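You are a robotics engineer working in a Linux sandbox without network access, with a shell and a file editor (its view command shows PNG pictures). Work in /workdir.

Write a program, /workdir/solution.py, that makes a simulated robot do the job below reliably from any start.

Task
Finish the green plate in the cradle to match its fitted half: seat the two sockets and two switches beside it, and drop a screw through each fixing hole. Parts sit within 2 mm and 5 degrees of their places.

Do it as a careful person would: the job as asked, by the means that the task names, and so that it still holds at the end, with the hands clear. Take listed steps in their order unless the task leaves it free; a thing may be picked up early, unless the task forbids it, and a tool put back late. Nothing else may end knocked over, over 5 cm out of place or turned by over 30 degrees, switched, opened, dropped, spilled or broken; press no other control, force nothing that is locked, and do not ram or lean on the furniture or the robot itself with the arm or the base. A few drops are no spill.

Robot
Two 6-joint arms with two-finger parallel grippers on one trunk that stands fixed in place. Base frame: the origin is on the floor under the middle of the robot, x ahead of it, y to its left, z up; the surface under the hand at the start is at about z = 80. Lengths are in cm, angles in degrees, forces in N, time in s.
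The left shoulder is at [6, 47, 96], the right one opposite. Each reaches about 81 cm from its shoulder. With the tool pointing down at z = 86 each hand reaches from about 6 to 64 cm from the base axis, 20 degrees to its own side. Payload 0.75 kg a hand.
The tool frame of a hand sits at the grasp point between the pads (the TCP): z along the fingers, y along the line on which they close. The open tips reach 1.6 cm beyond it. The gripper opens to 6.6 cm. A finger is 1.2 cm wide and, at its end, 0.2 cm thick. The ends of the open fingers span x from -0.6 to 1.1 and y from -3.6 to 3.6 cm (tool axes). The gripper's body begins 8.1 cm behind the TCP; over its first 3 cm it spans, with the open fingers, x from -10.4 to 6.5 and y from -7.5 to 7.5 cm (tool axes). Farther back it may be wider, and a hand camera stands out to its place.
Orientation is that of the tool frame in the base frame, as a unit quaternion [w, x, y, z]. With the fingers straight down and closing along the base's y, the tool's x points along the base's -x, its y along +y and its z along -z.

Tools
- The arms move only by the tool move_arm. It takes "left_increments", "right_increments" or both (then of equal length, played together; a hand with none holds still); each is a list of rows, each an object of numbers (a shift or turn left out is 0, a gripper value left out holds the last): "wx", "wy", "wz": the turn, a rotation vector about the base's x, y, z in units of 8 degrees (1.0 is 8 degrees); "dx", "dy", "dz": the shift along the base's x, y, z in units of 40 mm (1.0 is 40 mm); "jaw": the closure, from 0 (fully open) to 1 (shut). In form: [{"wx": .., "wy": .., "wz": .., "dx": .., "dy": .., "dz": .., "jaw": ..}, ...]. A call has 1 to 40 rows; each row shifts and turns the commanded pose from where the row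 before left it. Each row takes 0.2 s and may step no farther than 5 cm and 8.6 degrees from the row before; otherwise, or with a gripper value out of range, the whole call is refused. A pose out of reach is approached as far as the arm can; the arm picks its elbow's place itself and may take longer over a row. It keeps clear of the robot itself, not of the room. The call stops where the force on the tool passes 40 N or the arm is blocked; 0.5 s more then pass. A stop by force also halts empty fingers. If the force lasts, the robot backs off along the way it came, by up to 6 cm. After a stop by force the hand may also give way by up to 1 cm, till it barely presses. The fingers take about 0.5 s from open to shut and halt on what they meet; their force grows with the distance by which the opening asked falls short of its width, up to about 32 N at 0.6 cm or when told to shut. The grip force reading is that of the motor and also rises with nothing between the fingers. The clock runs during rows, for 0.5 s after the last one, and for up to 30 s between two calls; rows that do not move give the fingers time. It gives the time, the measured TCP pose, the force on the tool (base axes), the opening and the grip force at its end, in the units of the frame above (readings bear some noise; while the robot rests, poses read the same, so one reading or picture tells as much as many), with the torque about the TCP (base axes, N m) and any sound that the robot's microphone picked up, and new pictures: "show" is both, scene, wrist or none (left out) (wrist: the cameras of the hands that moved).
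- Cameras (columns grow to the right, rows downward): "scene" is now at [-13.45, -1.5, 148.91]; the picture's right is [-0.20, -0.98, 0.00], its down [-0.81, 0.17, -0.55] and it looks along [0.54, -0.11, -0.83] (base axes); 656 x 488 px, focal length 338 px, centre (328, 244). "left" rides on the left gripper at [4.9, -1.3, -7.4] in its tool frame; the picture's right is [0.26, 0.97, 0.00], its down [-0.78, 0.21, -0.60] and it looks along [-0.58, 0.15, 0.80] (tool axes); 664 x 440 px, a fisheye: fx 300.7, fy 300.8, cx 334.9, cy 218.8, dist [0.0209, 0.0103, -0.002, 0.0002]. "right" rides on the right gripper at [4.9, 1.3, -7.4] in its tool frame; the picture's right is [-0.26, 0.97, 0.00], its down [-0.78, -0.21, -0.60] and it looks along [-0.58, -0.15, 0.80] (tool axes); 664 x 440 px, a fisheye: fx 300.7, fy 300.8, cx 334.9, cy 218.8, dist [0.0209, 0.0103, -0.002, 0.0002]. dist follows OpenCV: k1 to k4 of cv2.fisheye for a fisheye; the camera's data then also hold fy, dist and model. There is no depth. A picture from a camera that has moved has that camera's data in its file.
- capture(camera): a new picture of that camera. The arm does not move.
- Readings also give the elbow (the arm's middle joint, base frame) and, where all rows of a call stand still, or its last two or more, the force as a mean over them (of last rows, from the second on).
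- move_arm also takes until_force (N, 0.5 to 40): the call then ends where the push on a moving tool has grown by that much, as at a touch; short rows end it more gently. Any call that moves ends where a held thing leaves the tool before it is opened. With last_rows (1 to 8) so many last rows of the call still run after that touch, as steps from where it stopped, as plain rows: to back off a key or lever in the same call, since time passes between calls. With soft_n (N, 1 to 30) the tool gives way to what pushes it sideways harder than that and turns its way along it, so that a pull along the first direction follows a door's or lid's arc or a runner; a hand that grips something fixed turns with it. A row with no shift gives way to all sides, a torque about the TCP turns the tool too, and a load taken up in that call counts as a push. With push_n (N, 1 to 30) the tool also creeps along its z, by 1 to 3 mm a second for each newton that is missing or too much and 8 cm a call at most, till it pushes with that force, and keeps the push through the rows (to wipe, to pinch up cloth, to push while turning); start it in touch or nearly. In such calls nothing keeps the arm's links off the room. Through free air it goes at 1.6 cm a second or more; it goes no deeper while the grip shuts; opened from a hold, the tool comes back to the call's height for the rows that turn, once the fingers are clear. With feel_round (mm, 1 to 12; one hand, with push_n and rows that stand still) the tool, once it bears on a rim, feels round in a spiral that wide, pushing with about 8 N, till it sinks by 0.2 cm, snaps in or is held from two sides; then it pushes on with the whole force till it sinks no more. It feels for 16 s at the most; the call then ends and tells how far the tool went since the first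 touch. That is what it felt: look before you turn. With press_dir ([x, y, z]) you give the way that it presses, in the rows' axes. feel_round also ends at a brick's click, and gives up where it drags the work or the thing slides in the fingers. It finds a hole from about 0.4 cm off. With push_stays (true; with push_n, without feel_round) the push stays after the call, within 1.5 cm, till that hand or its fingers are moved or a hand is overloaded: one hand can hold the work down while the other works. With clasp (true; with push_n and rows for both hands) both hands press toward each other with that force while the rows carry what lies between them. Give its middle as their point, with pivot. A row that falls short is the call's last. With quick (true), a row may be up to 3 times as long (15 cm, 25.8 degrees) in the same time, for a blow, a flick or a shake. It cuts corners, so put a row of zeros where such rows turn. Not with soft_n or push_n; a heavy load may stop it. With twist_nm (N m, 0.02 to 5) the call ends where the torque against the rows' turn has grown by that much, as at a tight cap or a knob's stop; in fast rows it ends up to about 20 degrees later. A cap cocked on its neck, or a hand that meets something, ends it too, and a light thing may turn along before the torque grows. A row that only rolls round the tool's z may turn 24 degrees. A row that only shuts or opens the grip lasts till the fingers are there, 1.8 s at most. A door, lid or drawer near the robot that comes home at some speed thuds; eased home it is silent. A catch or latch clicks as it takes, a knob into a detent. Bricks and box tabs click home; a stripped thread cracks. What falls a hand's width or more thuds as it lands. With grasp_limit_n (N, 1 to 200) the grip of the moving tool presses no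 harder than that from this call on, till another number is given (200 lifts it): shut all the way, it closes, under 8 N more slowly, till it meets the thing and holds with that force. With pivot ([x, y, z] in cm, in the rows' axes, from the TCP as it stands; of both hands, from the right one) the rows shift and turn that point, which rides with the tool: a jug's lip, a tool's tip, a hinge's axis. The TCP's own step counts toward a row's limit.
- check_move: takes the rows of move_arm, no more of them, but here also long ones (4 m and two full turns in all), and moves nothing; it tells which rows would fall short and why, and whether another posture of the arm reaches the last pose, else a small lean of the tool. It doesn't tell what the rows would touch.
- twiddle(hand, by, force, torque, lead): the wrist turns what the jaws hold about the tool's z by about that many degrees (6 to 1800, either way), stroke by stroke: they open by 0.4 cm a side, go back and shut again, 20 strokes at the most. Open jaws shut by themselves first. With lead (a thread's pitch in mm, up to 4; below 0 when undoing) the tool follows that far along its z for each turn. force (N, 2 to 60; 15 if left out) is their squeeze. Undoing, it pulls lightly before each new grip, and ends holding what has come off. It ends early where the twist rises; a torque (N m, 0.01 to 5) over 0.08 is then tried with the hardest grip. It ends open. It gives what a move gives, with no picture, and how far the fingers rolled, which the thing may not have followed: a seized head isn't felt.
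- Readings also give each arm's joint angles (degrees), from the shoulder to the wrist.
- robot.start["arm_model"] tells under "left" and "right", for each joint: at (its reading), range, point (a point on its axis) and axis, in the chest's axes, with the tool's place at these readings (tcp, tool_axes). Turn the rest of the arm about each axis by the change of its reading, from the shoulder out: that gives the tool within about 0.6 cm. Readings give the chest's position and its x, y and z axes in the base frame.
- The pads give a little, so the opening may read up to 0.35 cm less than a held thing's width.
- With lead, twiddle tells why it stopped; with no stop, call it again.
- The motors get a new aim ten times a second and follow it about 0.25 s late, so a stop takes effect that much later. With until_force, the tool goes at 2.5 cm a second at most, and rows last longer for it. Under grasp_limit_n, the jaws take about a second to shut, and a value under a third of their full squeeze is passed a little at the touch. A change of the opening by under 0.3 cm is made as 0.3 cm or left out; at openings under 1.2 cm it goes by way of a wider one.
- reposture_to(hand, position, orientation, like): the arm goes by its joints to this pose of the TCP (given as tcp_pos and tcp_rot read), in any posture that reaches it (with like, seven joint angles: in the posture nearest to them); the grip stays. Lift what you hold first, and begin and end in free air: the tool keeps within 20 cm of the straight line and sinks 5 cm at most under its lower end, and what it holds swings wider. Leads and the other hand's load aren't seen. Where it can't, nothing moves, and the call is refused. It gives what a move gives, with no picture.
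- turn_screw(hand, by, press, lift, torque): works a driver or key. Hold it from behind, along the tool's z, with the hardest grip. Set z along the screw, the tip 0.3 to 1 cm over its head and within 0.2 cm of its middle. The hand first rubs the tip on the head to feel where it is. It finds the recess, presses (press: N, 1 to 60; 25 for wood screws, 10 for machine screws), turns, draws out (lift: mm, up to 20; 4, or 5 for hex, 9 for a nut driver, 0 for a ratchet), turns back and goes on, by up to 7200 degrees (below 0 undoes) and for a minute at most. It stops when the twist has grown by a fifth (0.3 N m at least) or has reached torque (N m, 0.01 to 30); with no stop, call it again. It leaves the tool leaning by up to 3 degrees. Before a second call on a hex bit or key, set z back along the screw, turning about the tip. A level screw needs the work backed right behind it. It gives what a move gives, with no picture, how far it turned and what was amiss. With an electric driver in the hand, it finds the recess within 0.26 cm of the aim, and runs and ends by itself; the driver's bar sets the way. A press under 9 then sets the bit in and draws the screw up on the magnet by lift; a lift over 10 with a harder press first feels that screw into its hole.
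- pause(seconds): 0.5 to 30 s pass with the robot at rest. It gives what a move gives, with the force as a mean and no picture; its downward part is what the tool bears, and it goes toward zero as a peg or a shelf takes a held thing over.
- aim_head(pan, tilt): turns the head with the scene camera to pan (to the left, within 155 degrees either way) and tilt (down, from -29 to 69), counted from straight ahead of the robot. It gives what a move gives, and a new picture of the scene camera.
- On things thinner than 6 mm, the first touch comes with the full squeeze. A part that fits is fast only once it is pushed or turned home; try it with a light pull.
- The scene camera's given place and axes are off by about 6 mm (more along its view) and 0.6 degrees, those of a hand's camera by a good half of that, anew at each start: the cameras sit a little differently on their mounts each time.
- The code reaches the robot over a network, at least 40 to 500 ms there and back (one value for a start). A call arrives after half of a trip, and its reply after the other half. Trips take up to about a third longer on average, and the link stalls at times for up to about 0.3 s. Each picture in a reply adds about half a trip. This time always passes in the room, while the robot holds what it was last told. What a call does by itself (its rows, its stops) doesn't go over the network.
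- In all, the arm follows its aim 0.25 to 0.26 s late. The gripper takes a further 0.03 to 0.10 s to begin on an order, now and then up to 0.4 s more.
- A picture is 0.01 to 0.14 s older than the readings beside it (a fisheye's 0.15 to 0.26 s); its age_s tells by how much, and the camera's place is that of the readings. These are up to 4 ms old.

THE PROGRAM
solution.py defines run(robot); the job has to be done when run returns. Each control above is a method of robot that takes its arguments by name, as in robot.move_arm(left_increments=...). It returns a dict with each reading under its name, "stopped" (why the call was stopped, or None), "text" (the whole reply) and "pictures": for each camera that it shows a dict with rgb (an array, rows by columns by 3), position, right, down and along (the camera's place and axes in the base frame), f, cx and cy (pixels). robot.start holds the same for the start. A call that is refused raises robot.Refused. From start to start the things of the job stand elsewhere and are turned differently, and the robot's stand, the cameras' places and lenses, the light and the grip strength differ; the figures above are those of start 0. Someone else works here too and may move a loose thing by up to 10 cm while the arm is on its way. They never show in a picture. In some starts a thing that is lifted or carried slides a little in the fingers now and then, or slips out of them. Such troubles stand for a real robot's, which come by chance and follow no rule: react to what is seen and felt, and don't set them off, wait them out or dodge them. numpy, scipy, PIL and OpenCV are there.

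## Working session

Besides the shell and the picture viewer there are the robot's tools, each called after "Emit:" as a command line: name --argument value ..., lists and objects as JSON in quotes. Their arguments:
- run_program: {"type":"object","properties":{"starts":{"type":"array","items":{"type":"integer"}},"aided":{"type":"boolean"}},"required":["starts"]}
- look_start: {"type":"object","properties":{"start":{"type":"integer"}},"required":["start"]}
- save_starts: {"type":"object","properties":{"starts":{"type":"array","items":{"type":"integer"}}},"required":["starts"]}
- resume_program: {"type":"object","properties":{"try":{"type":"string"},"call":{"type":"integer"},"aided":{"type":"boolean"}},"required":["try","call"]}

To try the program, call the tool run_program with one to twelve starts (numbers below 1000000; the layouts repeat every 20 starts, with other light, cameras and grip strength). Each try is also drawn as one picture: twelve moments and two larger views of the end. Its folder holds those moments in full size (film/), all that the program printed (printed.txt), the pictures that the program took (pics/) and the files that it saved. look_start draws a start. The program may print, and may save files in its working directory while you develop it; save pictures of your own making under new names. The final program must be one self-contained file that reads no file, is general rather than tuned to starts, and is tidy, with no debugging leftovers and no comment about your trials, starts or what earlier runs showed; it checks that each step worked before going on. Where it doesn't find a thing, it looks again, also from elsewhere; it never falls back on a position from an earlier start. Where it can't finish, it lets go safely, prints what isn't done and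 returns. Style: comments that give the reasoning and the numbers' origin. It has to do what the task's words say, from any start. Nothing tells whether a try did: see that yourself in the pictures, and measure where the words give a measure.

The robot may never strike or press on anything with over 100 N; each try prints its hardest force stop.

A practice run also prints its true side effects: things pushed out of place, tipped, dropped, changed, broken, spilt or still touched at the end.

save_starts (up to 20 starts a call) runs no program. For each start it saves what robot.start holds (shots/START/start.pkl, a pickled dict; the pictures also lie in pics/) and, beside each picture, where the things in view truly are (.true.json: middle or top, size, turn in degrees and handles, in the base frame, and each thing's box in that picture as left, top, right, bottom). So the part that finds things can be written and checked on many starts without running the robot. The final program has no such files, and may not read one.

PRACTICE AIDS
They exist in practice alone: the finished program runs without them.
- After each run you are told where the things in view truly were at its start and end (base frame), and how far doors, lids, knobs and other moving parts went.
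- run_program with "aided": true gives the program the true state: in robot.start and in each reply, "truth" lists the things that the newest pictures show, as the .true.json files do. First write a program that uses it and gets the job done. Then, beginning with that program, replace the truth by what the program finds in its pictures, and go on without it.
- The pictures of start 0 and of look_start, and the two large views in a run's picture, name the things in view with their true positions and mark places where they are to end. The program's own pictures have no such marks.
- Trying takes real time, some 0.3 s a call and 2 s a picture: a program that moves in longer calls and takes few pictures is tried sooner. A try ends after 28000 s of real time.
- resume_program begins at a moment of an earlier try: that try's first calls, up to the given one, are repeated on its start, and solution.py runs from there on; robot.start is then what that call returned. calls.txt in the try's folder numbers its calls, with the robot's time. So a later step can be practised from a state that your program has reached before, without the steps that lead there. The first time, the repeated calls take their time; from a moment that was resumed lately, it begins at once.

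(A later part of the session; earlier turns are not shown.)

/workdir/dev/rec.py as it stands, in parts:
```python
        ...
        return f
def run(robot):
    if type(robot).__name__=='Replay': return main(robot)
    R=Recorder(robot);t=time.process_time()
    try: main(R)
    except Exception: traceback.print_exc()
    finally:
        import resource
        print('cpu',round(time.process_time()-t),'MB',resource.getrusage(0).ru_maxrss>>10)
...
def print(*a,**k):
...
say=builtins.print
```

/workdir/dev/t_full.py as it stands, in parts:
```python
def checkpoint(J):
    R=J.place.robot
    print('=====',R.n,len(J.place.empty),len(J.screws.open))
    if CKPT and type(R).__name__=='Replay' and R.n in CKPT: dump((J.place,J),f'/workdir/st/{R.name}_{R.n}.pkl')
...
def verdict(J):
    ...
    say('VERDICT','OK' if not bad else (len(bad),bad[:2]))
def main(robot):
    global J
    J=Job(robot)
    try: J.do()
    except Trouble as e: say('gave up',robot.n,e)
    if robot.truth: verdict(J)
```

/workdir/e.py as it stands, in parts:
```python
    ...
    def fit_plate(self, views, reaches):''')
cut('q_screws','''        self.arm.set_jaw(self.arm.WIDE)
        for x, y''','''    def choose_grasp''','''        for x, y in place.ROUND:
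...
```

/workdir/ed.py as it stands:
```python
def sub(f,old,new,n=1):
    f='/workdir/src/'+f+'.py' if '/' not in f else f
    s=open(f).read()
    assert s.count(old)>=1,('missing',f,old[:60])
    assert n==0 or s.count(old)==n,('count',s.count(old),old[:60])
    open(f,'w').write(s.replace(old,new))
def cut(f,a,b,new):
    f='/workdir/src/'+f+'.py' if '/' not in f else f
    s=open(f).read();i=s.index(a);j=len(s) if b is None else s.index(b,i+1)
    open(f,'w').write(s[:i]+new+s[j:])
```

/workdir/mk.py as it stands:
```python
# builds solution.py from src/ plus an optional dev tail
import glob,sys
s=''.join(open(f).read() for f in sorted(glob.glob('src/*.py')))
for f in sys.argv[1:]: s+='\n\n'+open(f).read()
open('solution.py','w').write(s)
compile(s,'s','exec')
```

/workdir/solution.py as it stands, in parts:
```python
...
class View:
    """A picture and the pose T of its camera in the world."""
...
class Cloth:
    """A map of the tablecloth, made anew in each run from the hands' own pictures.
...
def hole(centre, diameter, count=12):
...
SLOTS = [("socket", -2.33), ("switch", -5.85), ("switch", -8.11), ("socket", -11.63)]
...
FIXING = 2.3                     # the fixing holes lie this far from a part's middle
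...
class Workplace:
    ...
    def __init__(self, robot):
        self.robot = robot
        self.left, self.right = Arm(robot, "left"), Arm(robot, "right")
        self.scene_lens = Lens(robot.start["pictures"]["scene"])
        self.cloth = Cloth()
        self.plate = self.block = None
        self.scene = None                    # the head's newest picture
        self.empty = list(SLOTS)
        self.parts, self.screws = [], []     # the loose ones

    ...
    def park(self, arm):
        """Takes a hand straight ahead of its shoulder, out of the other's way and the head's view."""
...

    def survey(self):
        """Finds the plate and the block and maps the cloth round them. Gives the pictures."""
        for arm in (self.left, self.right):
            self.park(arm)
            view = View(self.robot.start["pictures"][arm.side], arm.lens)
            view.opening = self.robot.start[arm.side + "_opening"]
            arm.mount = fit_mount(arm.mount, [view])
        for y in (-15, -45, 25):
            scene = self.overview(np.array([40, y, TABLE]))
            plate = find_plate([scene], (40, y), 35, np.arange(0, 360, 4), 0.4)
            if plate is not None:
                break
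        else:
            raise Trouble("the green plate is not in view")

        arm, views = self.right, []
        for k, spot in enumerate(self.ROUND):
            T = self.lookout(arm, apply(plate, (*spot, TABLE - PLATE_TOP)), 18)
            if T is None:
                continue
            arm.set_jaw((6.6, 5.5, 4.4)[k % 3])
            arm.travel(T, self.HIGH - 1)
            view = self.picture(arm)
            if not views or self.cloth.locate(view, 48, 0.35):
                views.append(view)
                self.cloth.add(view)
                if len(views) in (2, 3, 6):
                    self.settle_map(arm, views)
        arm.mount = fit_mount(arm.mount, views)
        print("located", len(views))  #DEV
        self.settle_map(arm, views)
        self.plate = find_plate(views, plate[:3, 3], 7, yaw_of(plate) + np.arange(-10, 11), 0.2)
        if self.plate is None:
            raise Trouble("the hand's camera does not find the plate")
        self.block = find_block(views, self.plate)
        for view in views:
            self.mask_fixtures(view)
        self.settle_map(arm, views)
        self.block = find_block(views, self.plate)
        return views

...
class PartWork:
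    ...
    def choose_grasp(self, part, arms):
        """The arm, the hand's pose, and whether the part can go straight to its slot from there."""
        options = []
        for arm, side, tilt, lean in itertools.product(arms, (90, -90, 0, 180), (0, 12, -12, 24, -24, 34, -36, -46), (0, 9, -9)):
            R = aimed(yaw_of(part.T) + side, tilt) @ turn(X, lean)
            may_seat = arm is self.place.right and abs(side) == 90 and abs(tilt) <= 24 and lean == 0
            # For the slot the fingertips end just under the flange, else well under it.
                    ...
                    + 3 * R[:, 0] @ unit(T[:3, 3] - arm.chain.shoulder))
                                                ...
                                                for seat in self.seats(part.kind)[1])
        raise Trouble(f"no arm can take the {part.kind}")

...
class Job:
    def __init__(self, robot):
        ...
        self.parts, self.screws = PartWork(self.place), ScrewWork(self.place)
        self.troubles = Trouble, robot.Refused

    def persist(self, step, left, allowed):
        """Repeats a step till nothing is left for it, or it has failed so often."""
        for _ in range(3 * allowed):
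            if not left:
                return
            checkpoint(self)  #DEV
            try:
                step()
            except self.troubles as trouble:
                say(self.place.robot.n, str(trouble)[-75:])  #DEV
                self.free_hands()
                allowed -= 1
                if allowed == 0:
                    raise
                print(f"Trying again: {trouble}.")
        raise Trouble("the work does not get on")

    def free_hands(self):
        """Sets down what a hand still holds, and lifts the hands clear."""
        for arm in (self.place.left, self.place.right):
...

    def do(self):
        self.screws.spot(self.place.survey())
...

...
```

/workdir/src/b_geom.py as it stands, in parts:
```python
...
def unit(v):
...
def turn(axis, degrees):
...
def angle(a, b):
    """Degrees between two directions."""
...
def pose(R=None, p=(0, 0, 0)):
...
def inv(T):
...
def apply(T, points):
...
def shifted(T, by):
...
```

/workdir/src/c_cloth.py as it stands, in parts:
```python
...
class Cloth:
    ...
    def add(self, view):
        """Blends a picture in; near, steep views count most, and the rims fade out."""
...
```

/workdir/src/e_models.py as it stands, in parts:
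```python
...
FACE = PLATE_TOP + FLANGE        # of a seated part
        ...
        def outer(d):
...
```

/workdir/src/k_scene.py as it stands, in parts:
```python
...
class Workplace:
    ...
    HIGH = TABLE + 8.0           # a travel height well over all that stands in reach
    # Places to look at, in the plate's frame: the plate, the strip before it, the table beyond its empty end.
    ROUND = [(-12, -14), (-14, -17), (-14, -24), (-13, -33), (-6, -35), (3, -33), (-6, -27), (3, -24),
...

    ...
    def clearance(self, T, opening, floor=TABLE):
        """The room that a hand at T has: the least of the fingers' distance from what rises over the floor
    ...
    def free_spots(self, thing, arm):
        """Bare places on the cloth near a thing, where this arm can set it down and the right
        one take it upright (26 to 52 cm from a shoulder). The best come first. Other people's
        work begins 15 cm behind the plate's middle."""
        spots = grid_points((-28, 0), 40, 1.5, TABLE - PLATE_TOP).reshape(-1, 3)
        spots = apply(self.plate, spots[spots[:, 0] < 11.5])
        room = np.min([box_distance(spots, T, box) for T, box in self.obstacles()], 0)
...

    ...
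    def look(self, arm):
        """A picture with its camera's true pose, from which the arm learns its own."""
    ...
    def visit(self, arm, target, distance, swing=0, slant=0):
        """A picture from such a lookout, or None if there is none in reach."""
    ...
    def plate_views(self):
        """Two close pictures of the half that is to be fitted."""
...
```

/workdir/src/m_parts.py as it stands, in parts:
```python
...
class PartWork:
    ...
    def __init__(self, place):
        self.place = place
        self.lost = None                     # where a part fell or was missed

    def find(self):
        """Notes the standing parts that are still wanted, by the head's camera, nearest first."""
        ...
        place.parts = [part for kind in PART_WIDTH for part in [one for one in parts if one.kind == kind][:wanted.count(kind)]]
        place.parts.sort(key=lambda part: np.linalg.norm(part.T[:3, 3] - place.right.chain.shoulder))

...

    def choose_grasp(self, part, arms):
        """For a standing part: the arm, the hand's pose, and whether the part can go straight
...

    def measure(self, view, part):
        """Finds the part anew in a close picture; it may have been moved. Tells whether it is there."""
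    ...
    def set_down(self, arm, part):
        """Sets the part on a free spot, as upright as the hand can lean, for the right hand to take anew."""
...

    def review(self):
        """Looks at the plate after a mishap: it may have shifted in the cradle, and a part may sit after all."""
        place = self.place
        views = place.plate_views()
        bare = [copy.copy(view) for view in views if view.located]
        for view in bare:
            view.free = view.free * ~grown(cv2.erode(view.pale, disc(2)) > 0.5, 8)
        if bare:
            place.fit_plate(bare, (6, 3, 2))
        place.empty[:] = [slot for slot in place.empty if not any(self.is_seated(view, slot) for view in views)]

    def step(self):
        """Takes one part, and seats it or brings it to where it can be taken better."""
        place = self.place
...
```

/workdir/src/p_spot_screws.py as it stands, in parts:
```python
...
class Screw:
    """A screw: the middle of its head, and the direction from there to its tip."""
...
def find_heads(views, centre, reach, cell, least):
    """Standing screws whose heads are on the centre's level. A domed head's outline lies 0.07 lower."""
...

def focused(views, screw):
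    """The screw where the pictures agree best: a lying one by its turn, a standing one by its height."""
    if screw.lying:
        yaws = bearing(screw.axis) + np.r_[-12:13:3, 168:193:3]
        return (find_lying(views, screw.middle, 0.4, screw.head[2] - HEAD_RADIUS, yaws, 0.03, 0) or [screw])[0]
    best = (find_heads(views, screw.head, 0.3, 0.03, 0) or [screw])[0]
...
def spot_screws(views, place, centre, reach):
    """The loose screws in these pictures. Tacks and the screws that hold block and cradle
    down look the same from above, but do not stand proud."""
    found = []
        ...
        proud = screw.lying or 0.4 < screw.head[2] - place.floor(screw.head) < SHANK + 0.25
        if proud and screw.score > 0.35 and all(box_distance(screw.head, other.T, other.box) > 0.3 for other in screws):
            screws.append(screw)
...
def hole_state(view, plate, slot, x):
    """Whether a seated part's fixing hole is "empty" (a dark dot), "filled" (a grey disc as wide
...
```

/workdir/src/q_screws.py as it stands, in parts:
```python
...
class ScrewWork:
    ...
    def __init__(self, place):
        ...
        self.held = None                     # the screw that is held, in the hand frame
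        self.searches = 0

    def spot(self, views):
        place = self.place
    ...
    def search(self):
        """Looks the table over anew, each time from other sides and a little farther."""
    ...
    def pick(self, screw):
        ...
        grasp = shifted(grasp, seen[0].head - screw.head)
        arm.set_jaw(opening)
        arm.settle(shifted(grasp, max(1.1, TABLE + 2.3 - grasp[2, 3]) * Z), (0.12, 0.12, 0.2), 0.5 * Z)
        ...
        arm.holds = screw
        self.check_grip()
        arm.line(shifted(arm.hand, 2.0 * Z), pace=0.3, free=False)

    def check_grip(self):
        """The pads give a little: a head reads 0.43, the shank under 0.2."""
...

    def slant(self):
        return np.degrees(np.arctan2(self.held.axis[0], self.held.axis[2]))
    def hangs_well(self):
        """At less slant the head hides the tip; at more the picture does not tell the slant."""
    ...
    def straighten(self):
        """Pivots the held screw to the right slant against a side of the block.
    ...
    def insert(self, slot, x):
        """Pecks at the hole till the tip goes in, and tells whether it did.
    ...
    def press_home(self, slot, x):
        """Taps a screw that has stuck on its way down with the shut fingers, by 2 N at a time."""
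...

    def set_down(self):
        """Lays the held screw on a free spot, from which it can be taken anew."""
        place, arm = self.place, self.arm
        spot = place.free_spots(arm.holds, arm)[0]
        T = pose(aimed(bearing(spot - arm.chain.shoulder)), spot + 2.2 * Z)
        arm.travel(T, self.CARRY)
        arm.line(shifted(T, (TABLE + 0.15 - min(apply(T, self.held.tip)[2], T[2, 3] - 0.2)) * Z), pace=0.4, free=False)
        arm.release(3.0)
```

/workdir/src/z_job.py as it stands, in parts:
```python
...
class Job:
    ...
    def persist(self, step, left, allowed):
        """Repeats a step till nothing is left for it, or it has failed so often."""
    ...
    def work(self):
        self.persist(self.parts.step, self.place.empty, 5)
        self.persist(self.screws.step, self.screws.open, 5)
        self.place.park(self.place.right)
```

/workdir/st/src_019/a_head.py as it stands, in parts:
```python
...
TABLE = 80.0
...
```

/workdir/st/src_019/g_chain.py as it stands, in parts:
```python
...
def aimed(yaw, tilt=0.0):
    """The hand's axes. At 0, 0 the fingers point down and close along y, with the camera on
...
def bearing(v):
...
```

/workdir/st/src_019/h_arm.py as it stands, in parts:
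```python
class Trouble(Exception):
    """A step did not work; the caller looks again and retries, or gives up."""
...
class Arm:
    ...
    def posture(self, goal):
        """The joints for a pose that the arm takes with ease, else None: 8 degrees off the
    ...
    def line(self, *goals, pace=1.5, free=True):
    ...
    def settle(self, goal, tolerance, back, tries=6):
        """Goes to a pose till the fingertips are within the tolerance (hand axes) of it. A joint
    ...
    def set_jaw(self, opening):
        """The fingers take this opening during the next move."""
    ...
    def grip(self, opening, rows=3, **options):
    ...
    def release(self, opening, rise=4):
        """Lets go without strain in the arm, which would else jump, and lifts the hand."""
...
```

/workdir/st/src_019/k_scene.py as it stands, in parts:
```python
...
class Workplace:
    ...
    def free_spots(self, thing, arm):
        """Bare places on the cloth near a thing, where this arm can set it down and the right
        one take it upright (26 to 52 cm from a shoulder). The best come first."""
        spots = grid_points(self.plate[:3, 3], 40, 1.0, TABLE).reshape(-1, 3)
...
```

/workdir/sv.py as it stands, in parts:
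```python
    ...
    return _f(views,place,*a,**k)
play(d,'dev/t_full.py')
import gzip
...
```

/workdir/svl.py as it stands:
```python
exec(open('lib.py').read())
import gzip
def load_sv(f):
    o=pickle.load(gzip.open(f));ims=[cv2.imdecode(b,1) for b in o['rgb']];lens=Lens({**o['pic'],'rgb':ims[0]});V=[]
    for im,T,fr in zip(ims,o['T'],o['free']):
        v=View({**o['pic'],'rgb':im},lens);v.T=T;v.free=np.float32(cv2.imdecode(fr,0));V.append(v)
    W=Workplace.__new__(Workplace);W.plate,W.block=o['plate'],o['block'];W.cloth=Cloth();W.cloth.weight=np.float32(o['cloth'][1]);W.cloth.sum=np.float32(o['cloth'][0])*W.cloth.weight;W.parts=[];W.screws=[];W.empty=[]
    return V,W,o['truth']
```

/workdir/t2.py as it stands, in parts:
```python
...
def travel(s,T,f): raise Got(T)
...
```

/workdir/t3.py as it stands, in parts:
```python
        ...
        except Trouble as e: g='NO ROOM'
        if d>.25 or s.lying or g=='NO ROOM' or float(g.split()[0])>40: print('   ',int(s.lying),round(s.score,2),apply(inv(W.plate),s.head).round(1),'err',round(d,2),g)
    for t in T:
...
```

View /workdir/m.png

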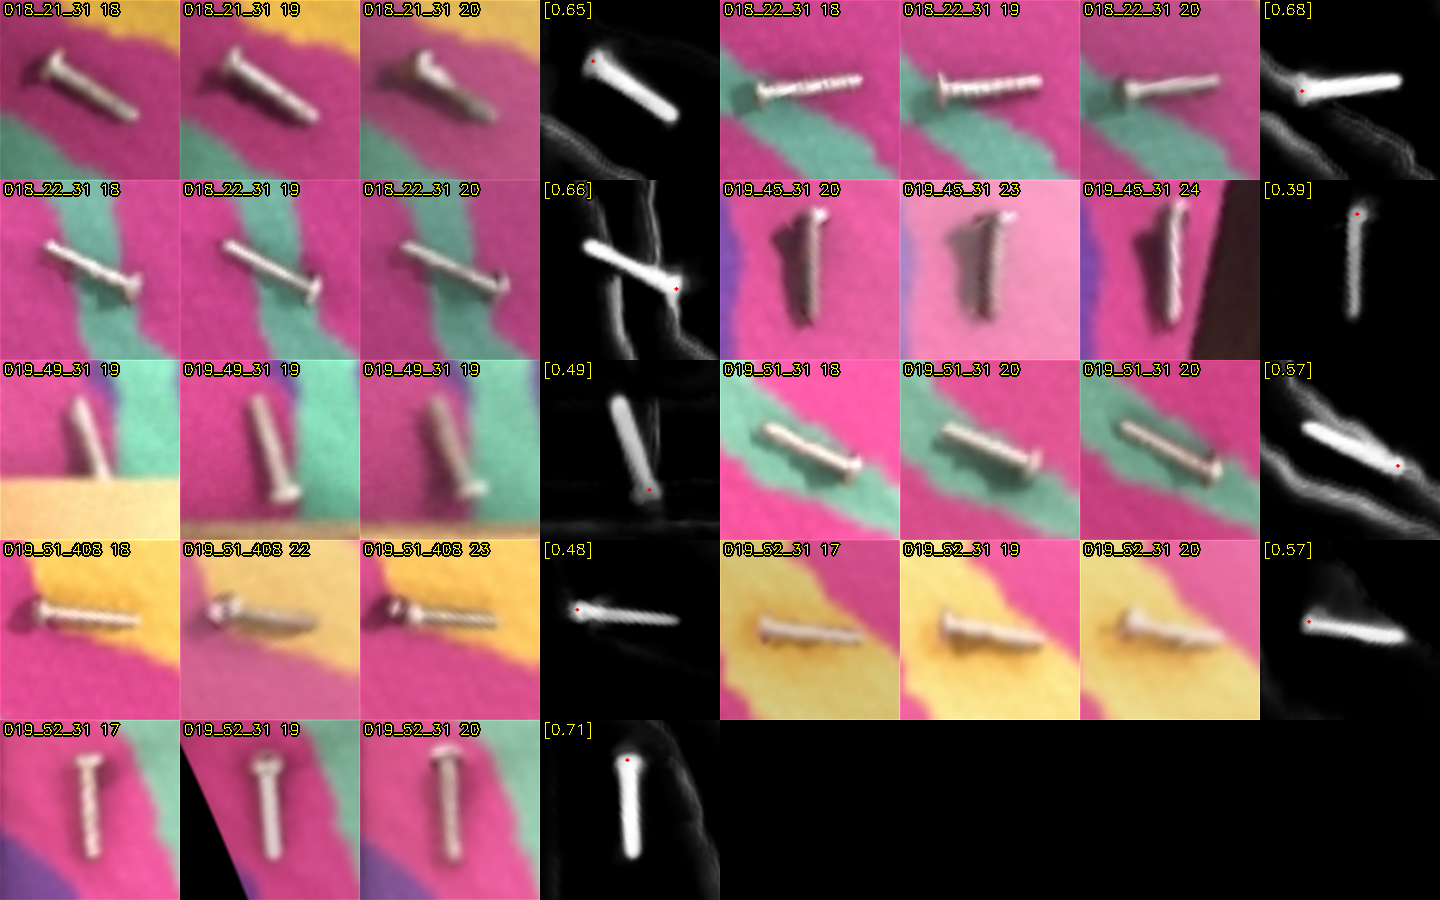

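```bash
cd /workdir && cat > e1.py <<'E'
exec(open('ed.py').read())
sub('p_spot_screws','''def focused(views, screw):
    """The screw where the pictures agree best: a lying one by its turn, a standing one by its height."""
    if screw.lying:
        yaws = bearing(screw.axis) + np.r_[-12:13:3, 168:193:3]
''','''def focused(views, screw, turns=(0, 180)):
    """The screw where the pictures agree best: a lying one by its turn, a standing one by its height."""
    if screw.lying:
        yaws = bearing(screw.axis) + np.add.outer(turns, range(-12, 13, 3)).ravel()
''')
sub('p_spot_screws','''        if proud and screw.score > 0.35 and all(''','''        least = 0.35 if apply(inv(place.plate), screw.head)[0] < place.OTHERS else 0.6
        if proud and screw.score > least and all(''')
sub('p_spot_screws','''    down look the same from above, but do not stand proud."""''','''    down look the same from above, but do not stand proud. Among other people's things only a clear match counts."""''')
sub('k_scene','''    # Places to look at, in''','''    OTHERS = 15.0                # other people's work begins this far behind the plate's middle
    # Places to look at, in''')
sub('k_scene','''The best come first. Other people's
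        work begins 15 cm behind the plate's middle."""''','''The best come first."""''')
sub('k_scene','spots[:, 0] < 11.5','spots[:, 0] < self.OTHERS - 3.5')
sub('q_screws','''        self.searches = 0

''','''        self.lost = None                     # where a screw was missed, fell or was laid down
        self.missed = []                     # the places of all failed picks
        self.searches = 0

''')
cut('q_screws','    def choose_grasp','    def check_grip','''    def inspect(self, spot, reach):
        """Notes anew the screws round a spot, seen from three sides, as a screw gleams only toward some."""
        place = self.place
        views = [place.visit(self.arm, spot, 15, swing, slant) for swing, slant in ((70, 12), (0, 0), (-70, 12))]
        views = [view for view in views if view is not None]
        found = spot_screws(views, place, spot, reach) if views else []
        found = [screw for screw in found if np.linalg.norm((screw.middle - spot)[:2]) < reach]
        place.screws = [screw for screw in place.screws if np.linalg.norm((screw.middle - spot)[:2]) >= reach] + found
        print("inspect", place.robot.n, [(round(float(s.score), 2), int(s.lying), s.head.round(1).tolist()) for s in found])  #DEV
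        return found

    def next_screw(self):
        """The best screw to take: clear matches first, of those the standing ones, as they are in the way.
        A place where the fingers have come up empty twice waits till the table has been searched again."""
        place, inspected = self.place, []

        def misses(screw):
            return sum(np.linalg.norm(screw.middle - spot) < 0.6 for spot in self.missed)
        if self.lost is not None:
            spot, self.lost = self.lost, None
            inspected += self.inspect(np.r_[spot[:2], place.floor(spot)], 5)
        for searched in (False, True):
            while screws := [screw for screw in place.screws if misses(screw) < 2 + self.searches]:
                screw = min(screws, key=lambda screw: screw.lying + misses(screw) - screw.head[2] / 10 - min(screw.score, 0.5) * 20)
                if screw in inspected or (screw.score > 0.55 and not screw.lying):
                    return screw
                inspected += self.inspect(screw.middle, 3)
            if not searched:
                self.search()
        raise Trouble("no loose screw is in view")

    def grasps(self, screw, floor):
        """The ways to take a screw: cost, the hand's pose, its opening, and whether it gets the head.

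        A standing screw is taken from any side and at the slant that suits the hole, a lying one across
        its length with the fingertips on the table. Its shank or its two ends only serve to get it off a wall.
        """
        def low(R, at, gap):
            return pose(R, (*at[:2], max(at[2], floor + gap + 0.5 * abs(R[2, 0]) + 0.4 * abs(R[2, 1]))))
        outward = bearing(screw.head - self.arm.chain.shoulder)
        yaws = bearing(screw.axis) + np.array([0, 180]) if screw.lying else outward + np.arange(-150, 151, 15)
        for yaw, tilt, aside in itertools.product(yaws, range(-30, 31, 10), (0.1, 0.3, -0.25, 0.4, -0.42)):
            for variant in (0, 12, -12) if screw.lying else (0.55, 0.3):
                R = aimed(yaw, tilt)
                if screw.lying:
                    R = turn(screw.axis, variant) @ R
                    T = low(R, screw.head - aside * R[:, 0] - Z, 0.06)
                    cost = 0.3 * angle(R.T @ screw.axis, turn(Y, self.SLANT) @ Z)
                else:
                    T = low(R, screw.head - R @ (aside, 0, -variant), 0.18)
                    cost = abs(tilt + self.SLANT) + 15 * (tilt > 0) + abs(yaw - outward) / 15 + 60 * (0.55 - variant)
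                cost += 200 * max(0.2 + apply(inv(T), screw.head)[2], 0) + 200 * max(abs(aside) - 0.2, 0)
                yield from ((cost, T, 1.6, True), (cost + 8, T, 1.25, True))
            if screw.lying and abs(tilt) <= 10:
                for turned, at, opening in ((0, screw.head + 1.3 * screw.axis, 1.0), (90, screw.middle, 2.6)):
                    R = aimed(yaw + turned, tilt)
                    yield 120 + turned / 2 + 2 * abs(tilt) + 40 * abs(aside), low(R, at - aside * R[:, 0] - Z, 0.04), opening, False

    def choose_grasp(self, screw):
        """The best of those grasps, with a want of room counted in."""
        floor, least, best = self.place.floor(screw.head), np.inf, None
        for cost, T, opening, by_head in sorted(self.grasps(screw, floor), key=lambda grasp: grasp[0]):
            if cost > least:
                break
            room = self.place.clearance(T, opening, floor)
            cost += 150 * max(0.6 - room, 0)
            if room > 0.02 and cost < least and all(self.arm.posture(shifted(T, h * Z)) is not None for h in (0, 4)):
                least, best = cost, (T, opening, by_head)
        if best is None:
            raise Trouble("the fingers have no room at a screw")
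        print("grasp", screw.head.round(2), screw.lying, "cost", round(least), best[1:], "axis", (best[0][:3, :3].T @ screw.axis).round(2), "room", round(self.place.clearance(*best[:2], floor), 2))  #DEV
        return best

    def pick(self, screw, other_end=True):
        """Takes a screw, and tells whether by its head."""
        place, arm = self.place, self.arm
        grasp, opening, by_head = self.choose_grasp(screw)
        arm.set_jaw(3.0)
        arm.travel(shifted(grasp, max(2.2, FACE + 0.6 - grasp[2, 3]) * Z), self.CARRY)
        view = place.look(arm)
        if screw.lying:
            seen = focused([view], screw, [0])
            seen = seen if seen.score > 0.4 and np.linalg.norm(seen.head - screw.head) < 0.35 else screw
        else:
            seen = next(iter(find_heads([view], screw.head, 0.4, 0.02, 0.3)), None)
            if seen is None or np.linalg.norm(seen.head - screw.head) > 0.35:
                raise Trouble("a screw is not where it was seen")
        print("  seen", round(float(seen.score), 2), (seen.head - screw.head).round(2))  #DEV
        grasp = shifted(grasp, seen.head - screw.head)
        arm.set_jaw(max(opening, 1.25))
        arm.settle(shifted(grasp, max(1.1, TABLE + 2.3 - grasp[2, 3]) * Z), (0.12, 0.12, 0.2), 0.5 * Z)
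        if screw.lying:
            arm.settle(shifted(grasp, 0.3 * Z), (0.12, 0.12, 0.15), 0.5 * Z)
            arm.line(shifted(grasp, -0.1 * Z), pace=0.15, free=False)
        else:
            arm.settle(grasp, (0.13, 0.1, 0.1), 0.3 * Z, 4)
        arm.grip(0, grasp_limit_n=200 if opening < 2 else 10)
        hand = inv(arm.hand)
        self.held = Screw(apply(hand, seen.head) * (1, 0, 1), unit(hand[:3, :3] @ screw.axis * (1, 0, 1)), 0)
        print("  gripped", arm.opening, apply(hand, seen.head).round(2))  #DEV
        if arm.opening < 0.08:
            raise Trouble("the fingers missed a screw")
        if screw.lying and by_head and other_end and arm.opening < 0.3:
            arm.release(opening)
            return self.pick(Screw(seen.head + 1.6 * unit(screw.axis * (1, 1, 0)), screw.axis * (-1, -1, 1), 0), False)
        arm.holds = screw
        arm.line(shifted(arm.hand, 2.0 * Z), pace=0.3, free=False)
        return self.holds_head()

''')
cut('q_screws','    def check_grip','    def slant','''    def holds_head(self):
        """The pads give a little: a head reads 0.43, the shank under 0.2."""
        return 0.3 < self.arm.opening < 0.65

''')
sub('q_screws','''            self.check_grip()
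''','''            if not self.holds_head():
                raise Trouble("the screw has slipped")
''')
sub('q_screws','arm.set_jaw(max(opening, 1.25))','arm.set_jaw(opening)')
cut('q_screws','    def step(self)',None,'''    def set_down(self):
        """Lays the held screw on a free spot, from which it can be taken anew."""
        place, arm = self.place, self.arm
        self.lost = place.free_spots(arm.holds, arm)[0]
        T = pose(aimed(bearing(self.lost - arm.chain.shoulder)), self.lost + 2.2 * Z)
        arm.travel(T, self.CARRY)
        arm.line(shifted(T, (TABLE + 0.15 - min(apply(T, self.held.tip)[2], T[2, 3])) * Z), pace=0.4, free=False)
        arm.release(3.0)

    def step(self):
        """Brings one screw into the next open hole, or into the open."""
        place, arm = self.place, self.arm
        screw = self.next_screw()
        place.screws.remove(screw)
        self.lost = screw.middle
        self.missed.append(screw.middle)
        if not self.pick(screw):
            return self.set_down()
        self.missed.pop()
        slot, x = self.open[0]
        for _ in range(6):
            if not self.hangs_well():
                self.straighten()
            self.measure(slot)
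            if self.hangs_well() and self.insert(slot, x):
                break
        else:
            self.open.append(self.open.pop(0))
            raise Trouble("a screw does not go into its hole")
        arm.release(1.6, 2.5)
        state = hole_state(place.look(arm), place.plate, slot, x)
        if state == "stuck":
            self.press_home(slot, x)
            state = hole_state(place.look(arm), place.plate, slot, x)
        if state == "empty":
            self.lost = arm.hand[:3, 3]
            raise Trouble("the screw is not in its hole")
        self.lost = None
        self.open.pop(0)
''')
sub('z_job','''        self.persist(self.parts.step, self.place.empty, 5)
        self.persist(self.screws.step, self.screws.open, 5)''','''        self.persist(self.parts.step, self.place.empty, 8)
        self.persist(self.screws.step, self.screws.open, 8)''')
E
python3 e1.py && sed -i 's/float(g.split()\[0\])>40/float(g.split()[0])>50/' t3.py && python3 t3.py
```

```text
st/sv_018_20_31.pkl 9 true 8 8 s
    1 0.43 [-15.3 -46.   -2.6] err 11.53  32 (1.6, True) axis [0.97 0.   0.26] room 6.79
st/sv_018_21_31.pkl 10 true 8 8 s
    0 0.69 [ -5.9 -23.5  -1.2] err 0.33  99 (1.6, True) axis [0.34 0.   0.94] room 0.05
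    1 0.64 [  1.4 -30.1  -2.6] err 0.06  64 (1.25, True) axis [ 1.   -0.    0.09] room 0.51
    1 0.43 [-15.1 -43.7  -2.6] err 13.55  49 (1.6, True) axis [ 1.   -0.   -0.09] room 0.7
    1 0.37 [-16.3 -45.   -2.6] err 14.68  32 (1.6, True) axis [-1.    0.    0.09] room 8.71
    missed [ -6.2 -23.4  -2. ] 22
st/sv_018_22_31.pkl 10 true 8 7 s
    0 0.42 [-15.9 -29.3  -1.4] err 9.64  55 (1.6, True) axis [-0.34  0.    0.94] room 3.91
    1 0.68 [  2.  -28.   -2.6] err 0.08  32 (1.6, True) axis [-1.   -0.    0.09] room 1.33
    1 0.66 [  4.7 -23.3  -2.6] err 0.08  20 (1.6, True) axis [ 1.   -0.    0.09] room 3.29
    1 0.37 [-16.3 -45.   -2.6] err 20.16  32 (1.6, True) axis [-1.    0.    0.09] room 8.71
st/sv_018_23_31.pkl 9 true 8 7 s
    1 0.36 [-15.1 -46.   -2.6] err 14.89  20 (1.6, True) axis [1.   0.   0.09] room 8.71
st/sv_019_40_31.pkl 9 true 8 7 s
    1 0.44 [-16.4 -45.   -2.6] err 11.53  52 (1.6, True) axis [-1.    0.   -0.09] room 6.79
st/sv_019_41_31.pkl 10 true 8 8 s
    0 0.76 [ -5.9 -23.5  -1.2] err 0.32  111 (1.6, True) axis [0.34 0.   0.94] room 0.04
    1 0.71 [  1.4 -30.1  -2.6] err 0.06  65 (1.25, True) axis [ 1.   -0.    0.09] room 0.51
    1 0.45 [-16.4 -45.   -2.6] err 14.6  103 (1.25, True) axis [-1.   -0.    0.09] room 0.33
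    1 0.4 [-15.  -43.6  -2.6] err 13.48  45 (1.6, True) axis [-1.   -0.    0.09] room 7.01
    missed [ -6.2 -23.4  -2. ] 22
st/sv_019_45_31.pkl 10 true 8 7 s
    1 0.44 [-15.1 -43.7  -2.6] err 13.34  20 (1.6, True) axis [ 1.   -0.    0.09] room 3.74
    1 0.39 [  7.5 -40.3  -2.6] err 0.15  20 (1.6, True) axis [1.   0.   0.09] room 7.66
    1 0.36 [-16.5 -48.1  -2.6] err 17.75  20 (1.6, True) axis [ 1.   -0.    0.09] room 8.71
st/sv_019_49_31.pkl 10 true 8 5 s
    1 0.5 [  1.1 -16.9  -2.6] err 0.08  144 (1.0, False) axis [-1.    0.   -0.09] room 0.66
    1 0.37 [-16.3 -44.9  -2.6] err 14.43  32 (1.6, True) axis [-1.    0.    0.09] room 8.71
    1 0.35 [-7.4  0.6 -2.6] err 14.01  20 (1.6, True) axis [1.   0.   0.09] room 1.07
st/sv_019_51_31.pkl 11 true 8 6 s
    1 0.56 [  6.4 -21.1  -2.6] err 0.08  20 (1.6, True) axis [ 1.   -0.    0.09] room 2.45
    1 0.38 [-15.1 -43.6  -2.6] err 10.08  33 (1.6, True) axis [ 1.   -0.    0.09] room 0.77
    1 0.38 [-15.2 -45.9  -2.6] err 11.3  20 (1.6, True) axis [1.   0.   0.09] room 1.06
    1 0.36 [-16.5 -48.   -2.6] err 13.63  20 (1.6, True) axis [1.   0.   0.09] room 8.71
st/sv_019_51_363.pkl 5 true 1 5 s
    1 0.54 [  6.3 -21.3  -2.6] err 0.24  41 (1.6, True) axis [ 1.   -0.    0.09] room 0.46
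    1 0.42 [  6.8 -21.2  -2.6] err 0.46  20 (1.6, True) axis [ 1.   -0.    0.09] room 2.6
    1 0.39 [-15.3 -46.2  -2.6] err 32.41  20 (1.6, True) axis [1.   0.   0.09] room 8.71
    1 0.38 [-7.3 -1.8 -2.6] err 5.81  20 (1.6, True) axis [1.   0.   0.09] room 0.62
    1 0.37 [-7.4  0.5 -2.6] err 6.02  20 (1.6, True) axis [1.   0.   0.09] room 1.16
st/sv_019_51_408.pkl 1 true 1 5 s
    1 0.48 [  6.1 -24.1  -2.6] err 0.26  32 (1.6, True) axis [-1.    0.    0.09] room 4.97
    missed [  7.  -23.7  -2.7] 85
st/sv_019_52_31.pkl 9 true 8 6 s
    1 0.71 [  2.  -26.1  -2.6] err 0.03  28 (1.25, True) axis [ 1.   -0.    0.09] room 0.61
    1 0.57 [  1.8 -32.4  -2.6] err 0.11  20 (1.6, True) axis [1.   0.   0.09] room 0.64
    1 0.36 [-14.9 -15.9  -2.6] err 0.85  50 (1.6, True) axis [-1.    0.   -0.09] room 3.44
st/sv_019_52_395.pkl 1 true 1 6 s
    1 0.61 [  1.8 -32.3  -2.6] err 0.1  20 (1.6, True) axis [ 1.   -0.    0.09] room 0.7
```

```bash
cd /workdir && cat > e1.py <<'E'
exec(open('ed.py').read())
cut('z_job','    def persist','    def free_hands','''    def persist(self, step, left, allowed):
        """Repeats a step while something is left for it, unless it fails so often."""
        for _ in range(4 * allowed):
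            if not left():
                return
            checkpoint(self)  #DEV
            try:
                step()
            except self.troubles as trouble:
                say(self.place.robot.n, str(trouble)[-75:])  #DEV
                self.free_hands()
                allowed -= 1
                if allowed == 0:
                    raise
                print(f"Trying again: {trouble}.")
        if left():
            raise Trouble("the work does not get on")

''')
cut('z_job','    def do(self)',None,'''    def survey(self):
        self.screws.spot(self.place.survey())
        self.surveyed = True

    def do(self):
        self.persist(self.survey, lambda: not self.surveyed, 3)
        self.persist(self.parts.step, lambda: self.place.empty, 10)
        for _ in range(3):
            self.persist(self.screws.step, lambda: self.screws.open, 12)
            self.screws.review()
            if not self.screws.open:
                return

    def finish(self):
        """Takes the hands away and tells what is not done."""
        place = self.place
        for arm in (place.right, place.left):
            try:
                place.park(arm)
            except self.troubles as trouble:
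                print(f"The {arm.side} hand stays where it is: {trouble}.")
        if place.empty or self.screws.open:
            kinds = [kind for kind, _ in place.empty]
            print(f"Not done: {kinds.count('socket')} socket(s), {kinds.count('switch')} switch(es), {len(self.screws.open)} screw(s).")
        else:
            print("All four parts are seated, with a screw in each fixing hole.")


def run(robot):
    job = Job(robot)
    try:
        job.do()
    except job.troubles as trouble:
        print(f"Giving up: {trouble}.")
        say("gave up", robot.n, trouble)  #DEV
    job.finish()
''')
sub('z_job','''        self.troubles = Trouble, robot.Refused
''','''        self.troubles = Trouble, robot.Refused
        self.surveyed = False
''')
sub('q_screws','''    def set_down(self):''','''    def review(self):
        """Looks at all holes once more: a screw that stands proud is pressed home, an empty hole is open again."""
        views = self.place.plate_views()
        for slot, x in itertools.product(SLOTS, (FIXING, -FIXING)):
            states = {hole_state(view, self.place.plate, slot, x) for view in views} - {None}
            if states == {"stuck"}:
                say("review: stuck", slot, x)  #DEV
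                self.press_home(slot, x)
            elif "empty" in states and "filled" not in states:
                say("review: empty", slot, x)  #DEV
                self.open.append((slot, x))

    def set_down(self):''')
sub('k_scene','''        for arm in (self.left, self.right):
            self.park(arm)
            view = View(''','''        self.cloth, self.plate, self.block = Cloth(), None, None
        for arm in (self.left, self.right):
            self.park(arm)
            view = View(''')
sub('k_scene','''        self.cloth = Cloth()
        self.plate = self.block = None
''','''        self.cloth = self.plate = self.block = None
''')
sub('m_parts','''        self.lost = None                     # where a part fell or was missed
''','''        self.lost = None                     # where a part fell or was missed
        self.awkward = np.zeros(3)           # where one could not be taken: another may be in the way
''')
sub('m_parts','''        place.parts.sort(key=lambda part: np.linalg.norm(part.T[:3, 3] - place.right.chain.shoulder))''','''        place.parts.sort(key=lambda part: (np.linalg.norm(part.T[:3, 3] - self.awkward) < 2,
                                           np.linalg.norm(part.T[:3, 3] - place.right.chain.shoulder)))''')
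sub('m_parts','''            raise Trouble(f"no arm can take''','''            self.lost, self.awkward = None, part.T[:3, 3]
            raise Trouble(f"no arm can take''')
sub('dev/rec.py','def run(robot):','_run=run\ndef run(robot):')
cut('dev/t_full.py','def main',None,'''def main(robot):
    globals().get('_run',run)(robot)
    if robot.truth: verdict(J)
''')
sub('dev/t_full.py','''def checkpoint(J):
''','''def checkpoint(job):
    global J;J=job
''')
E
python3 e1.py && python3 mk.py dev/rec.py dev/t_full.py && python3 -m pyflakes solution.py 2>&1 | head; python3 --version
```

```text
python3.13: No module named pyflakes
Python 3.13.15
```

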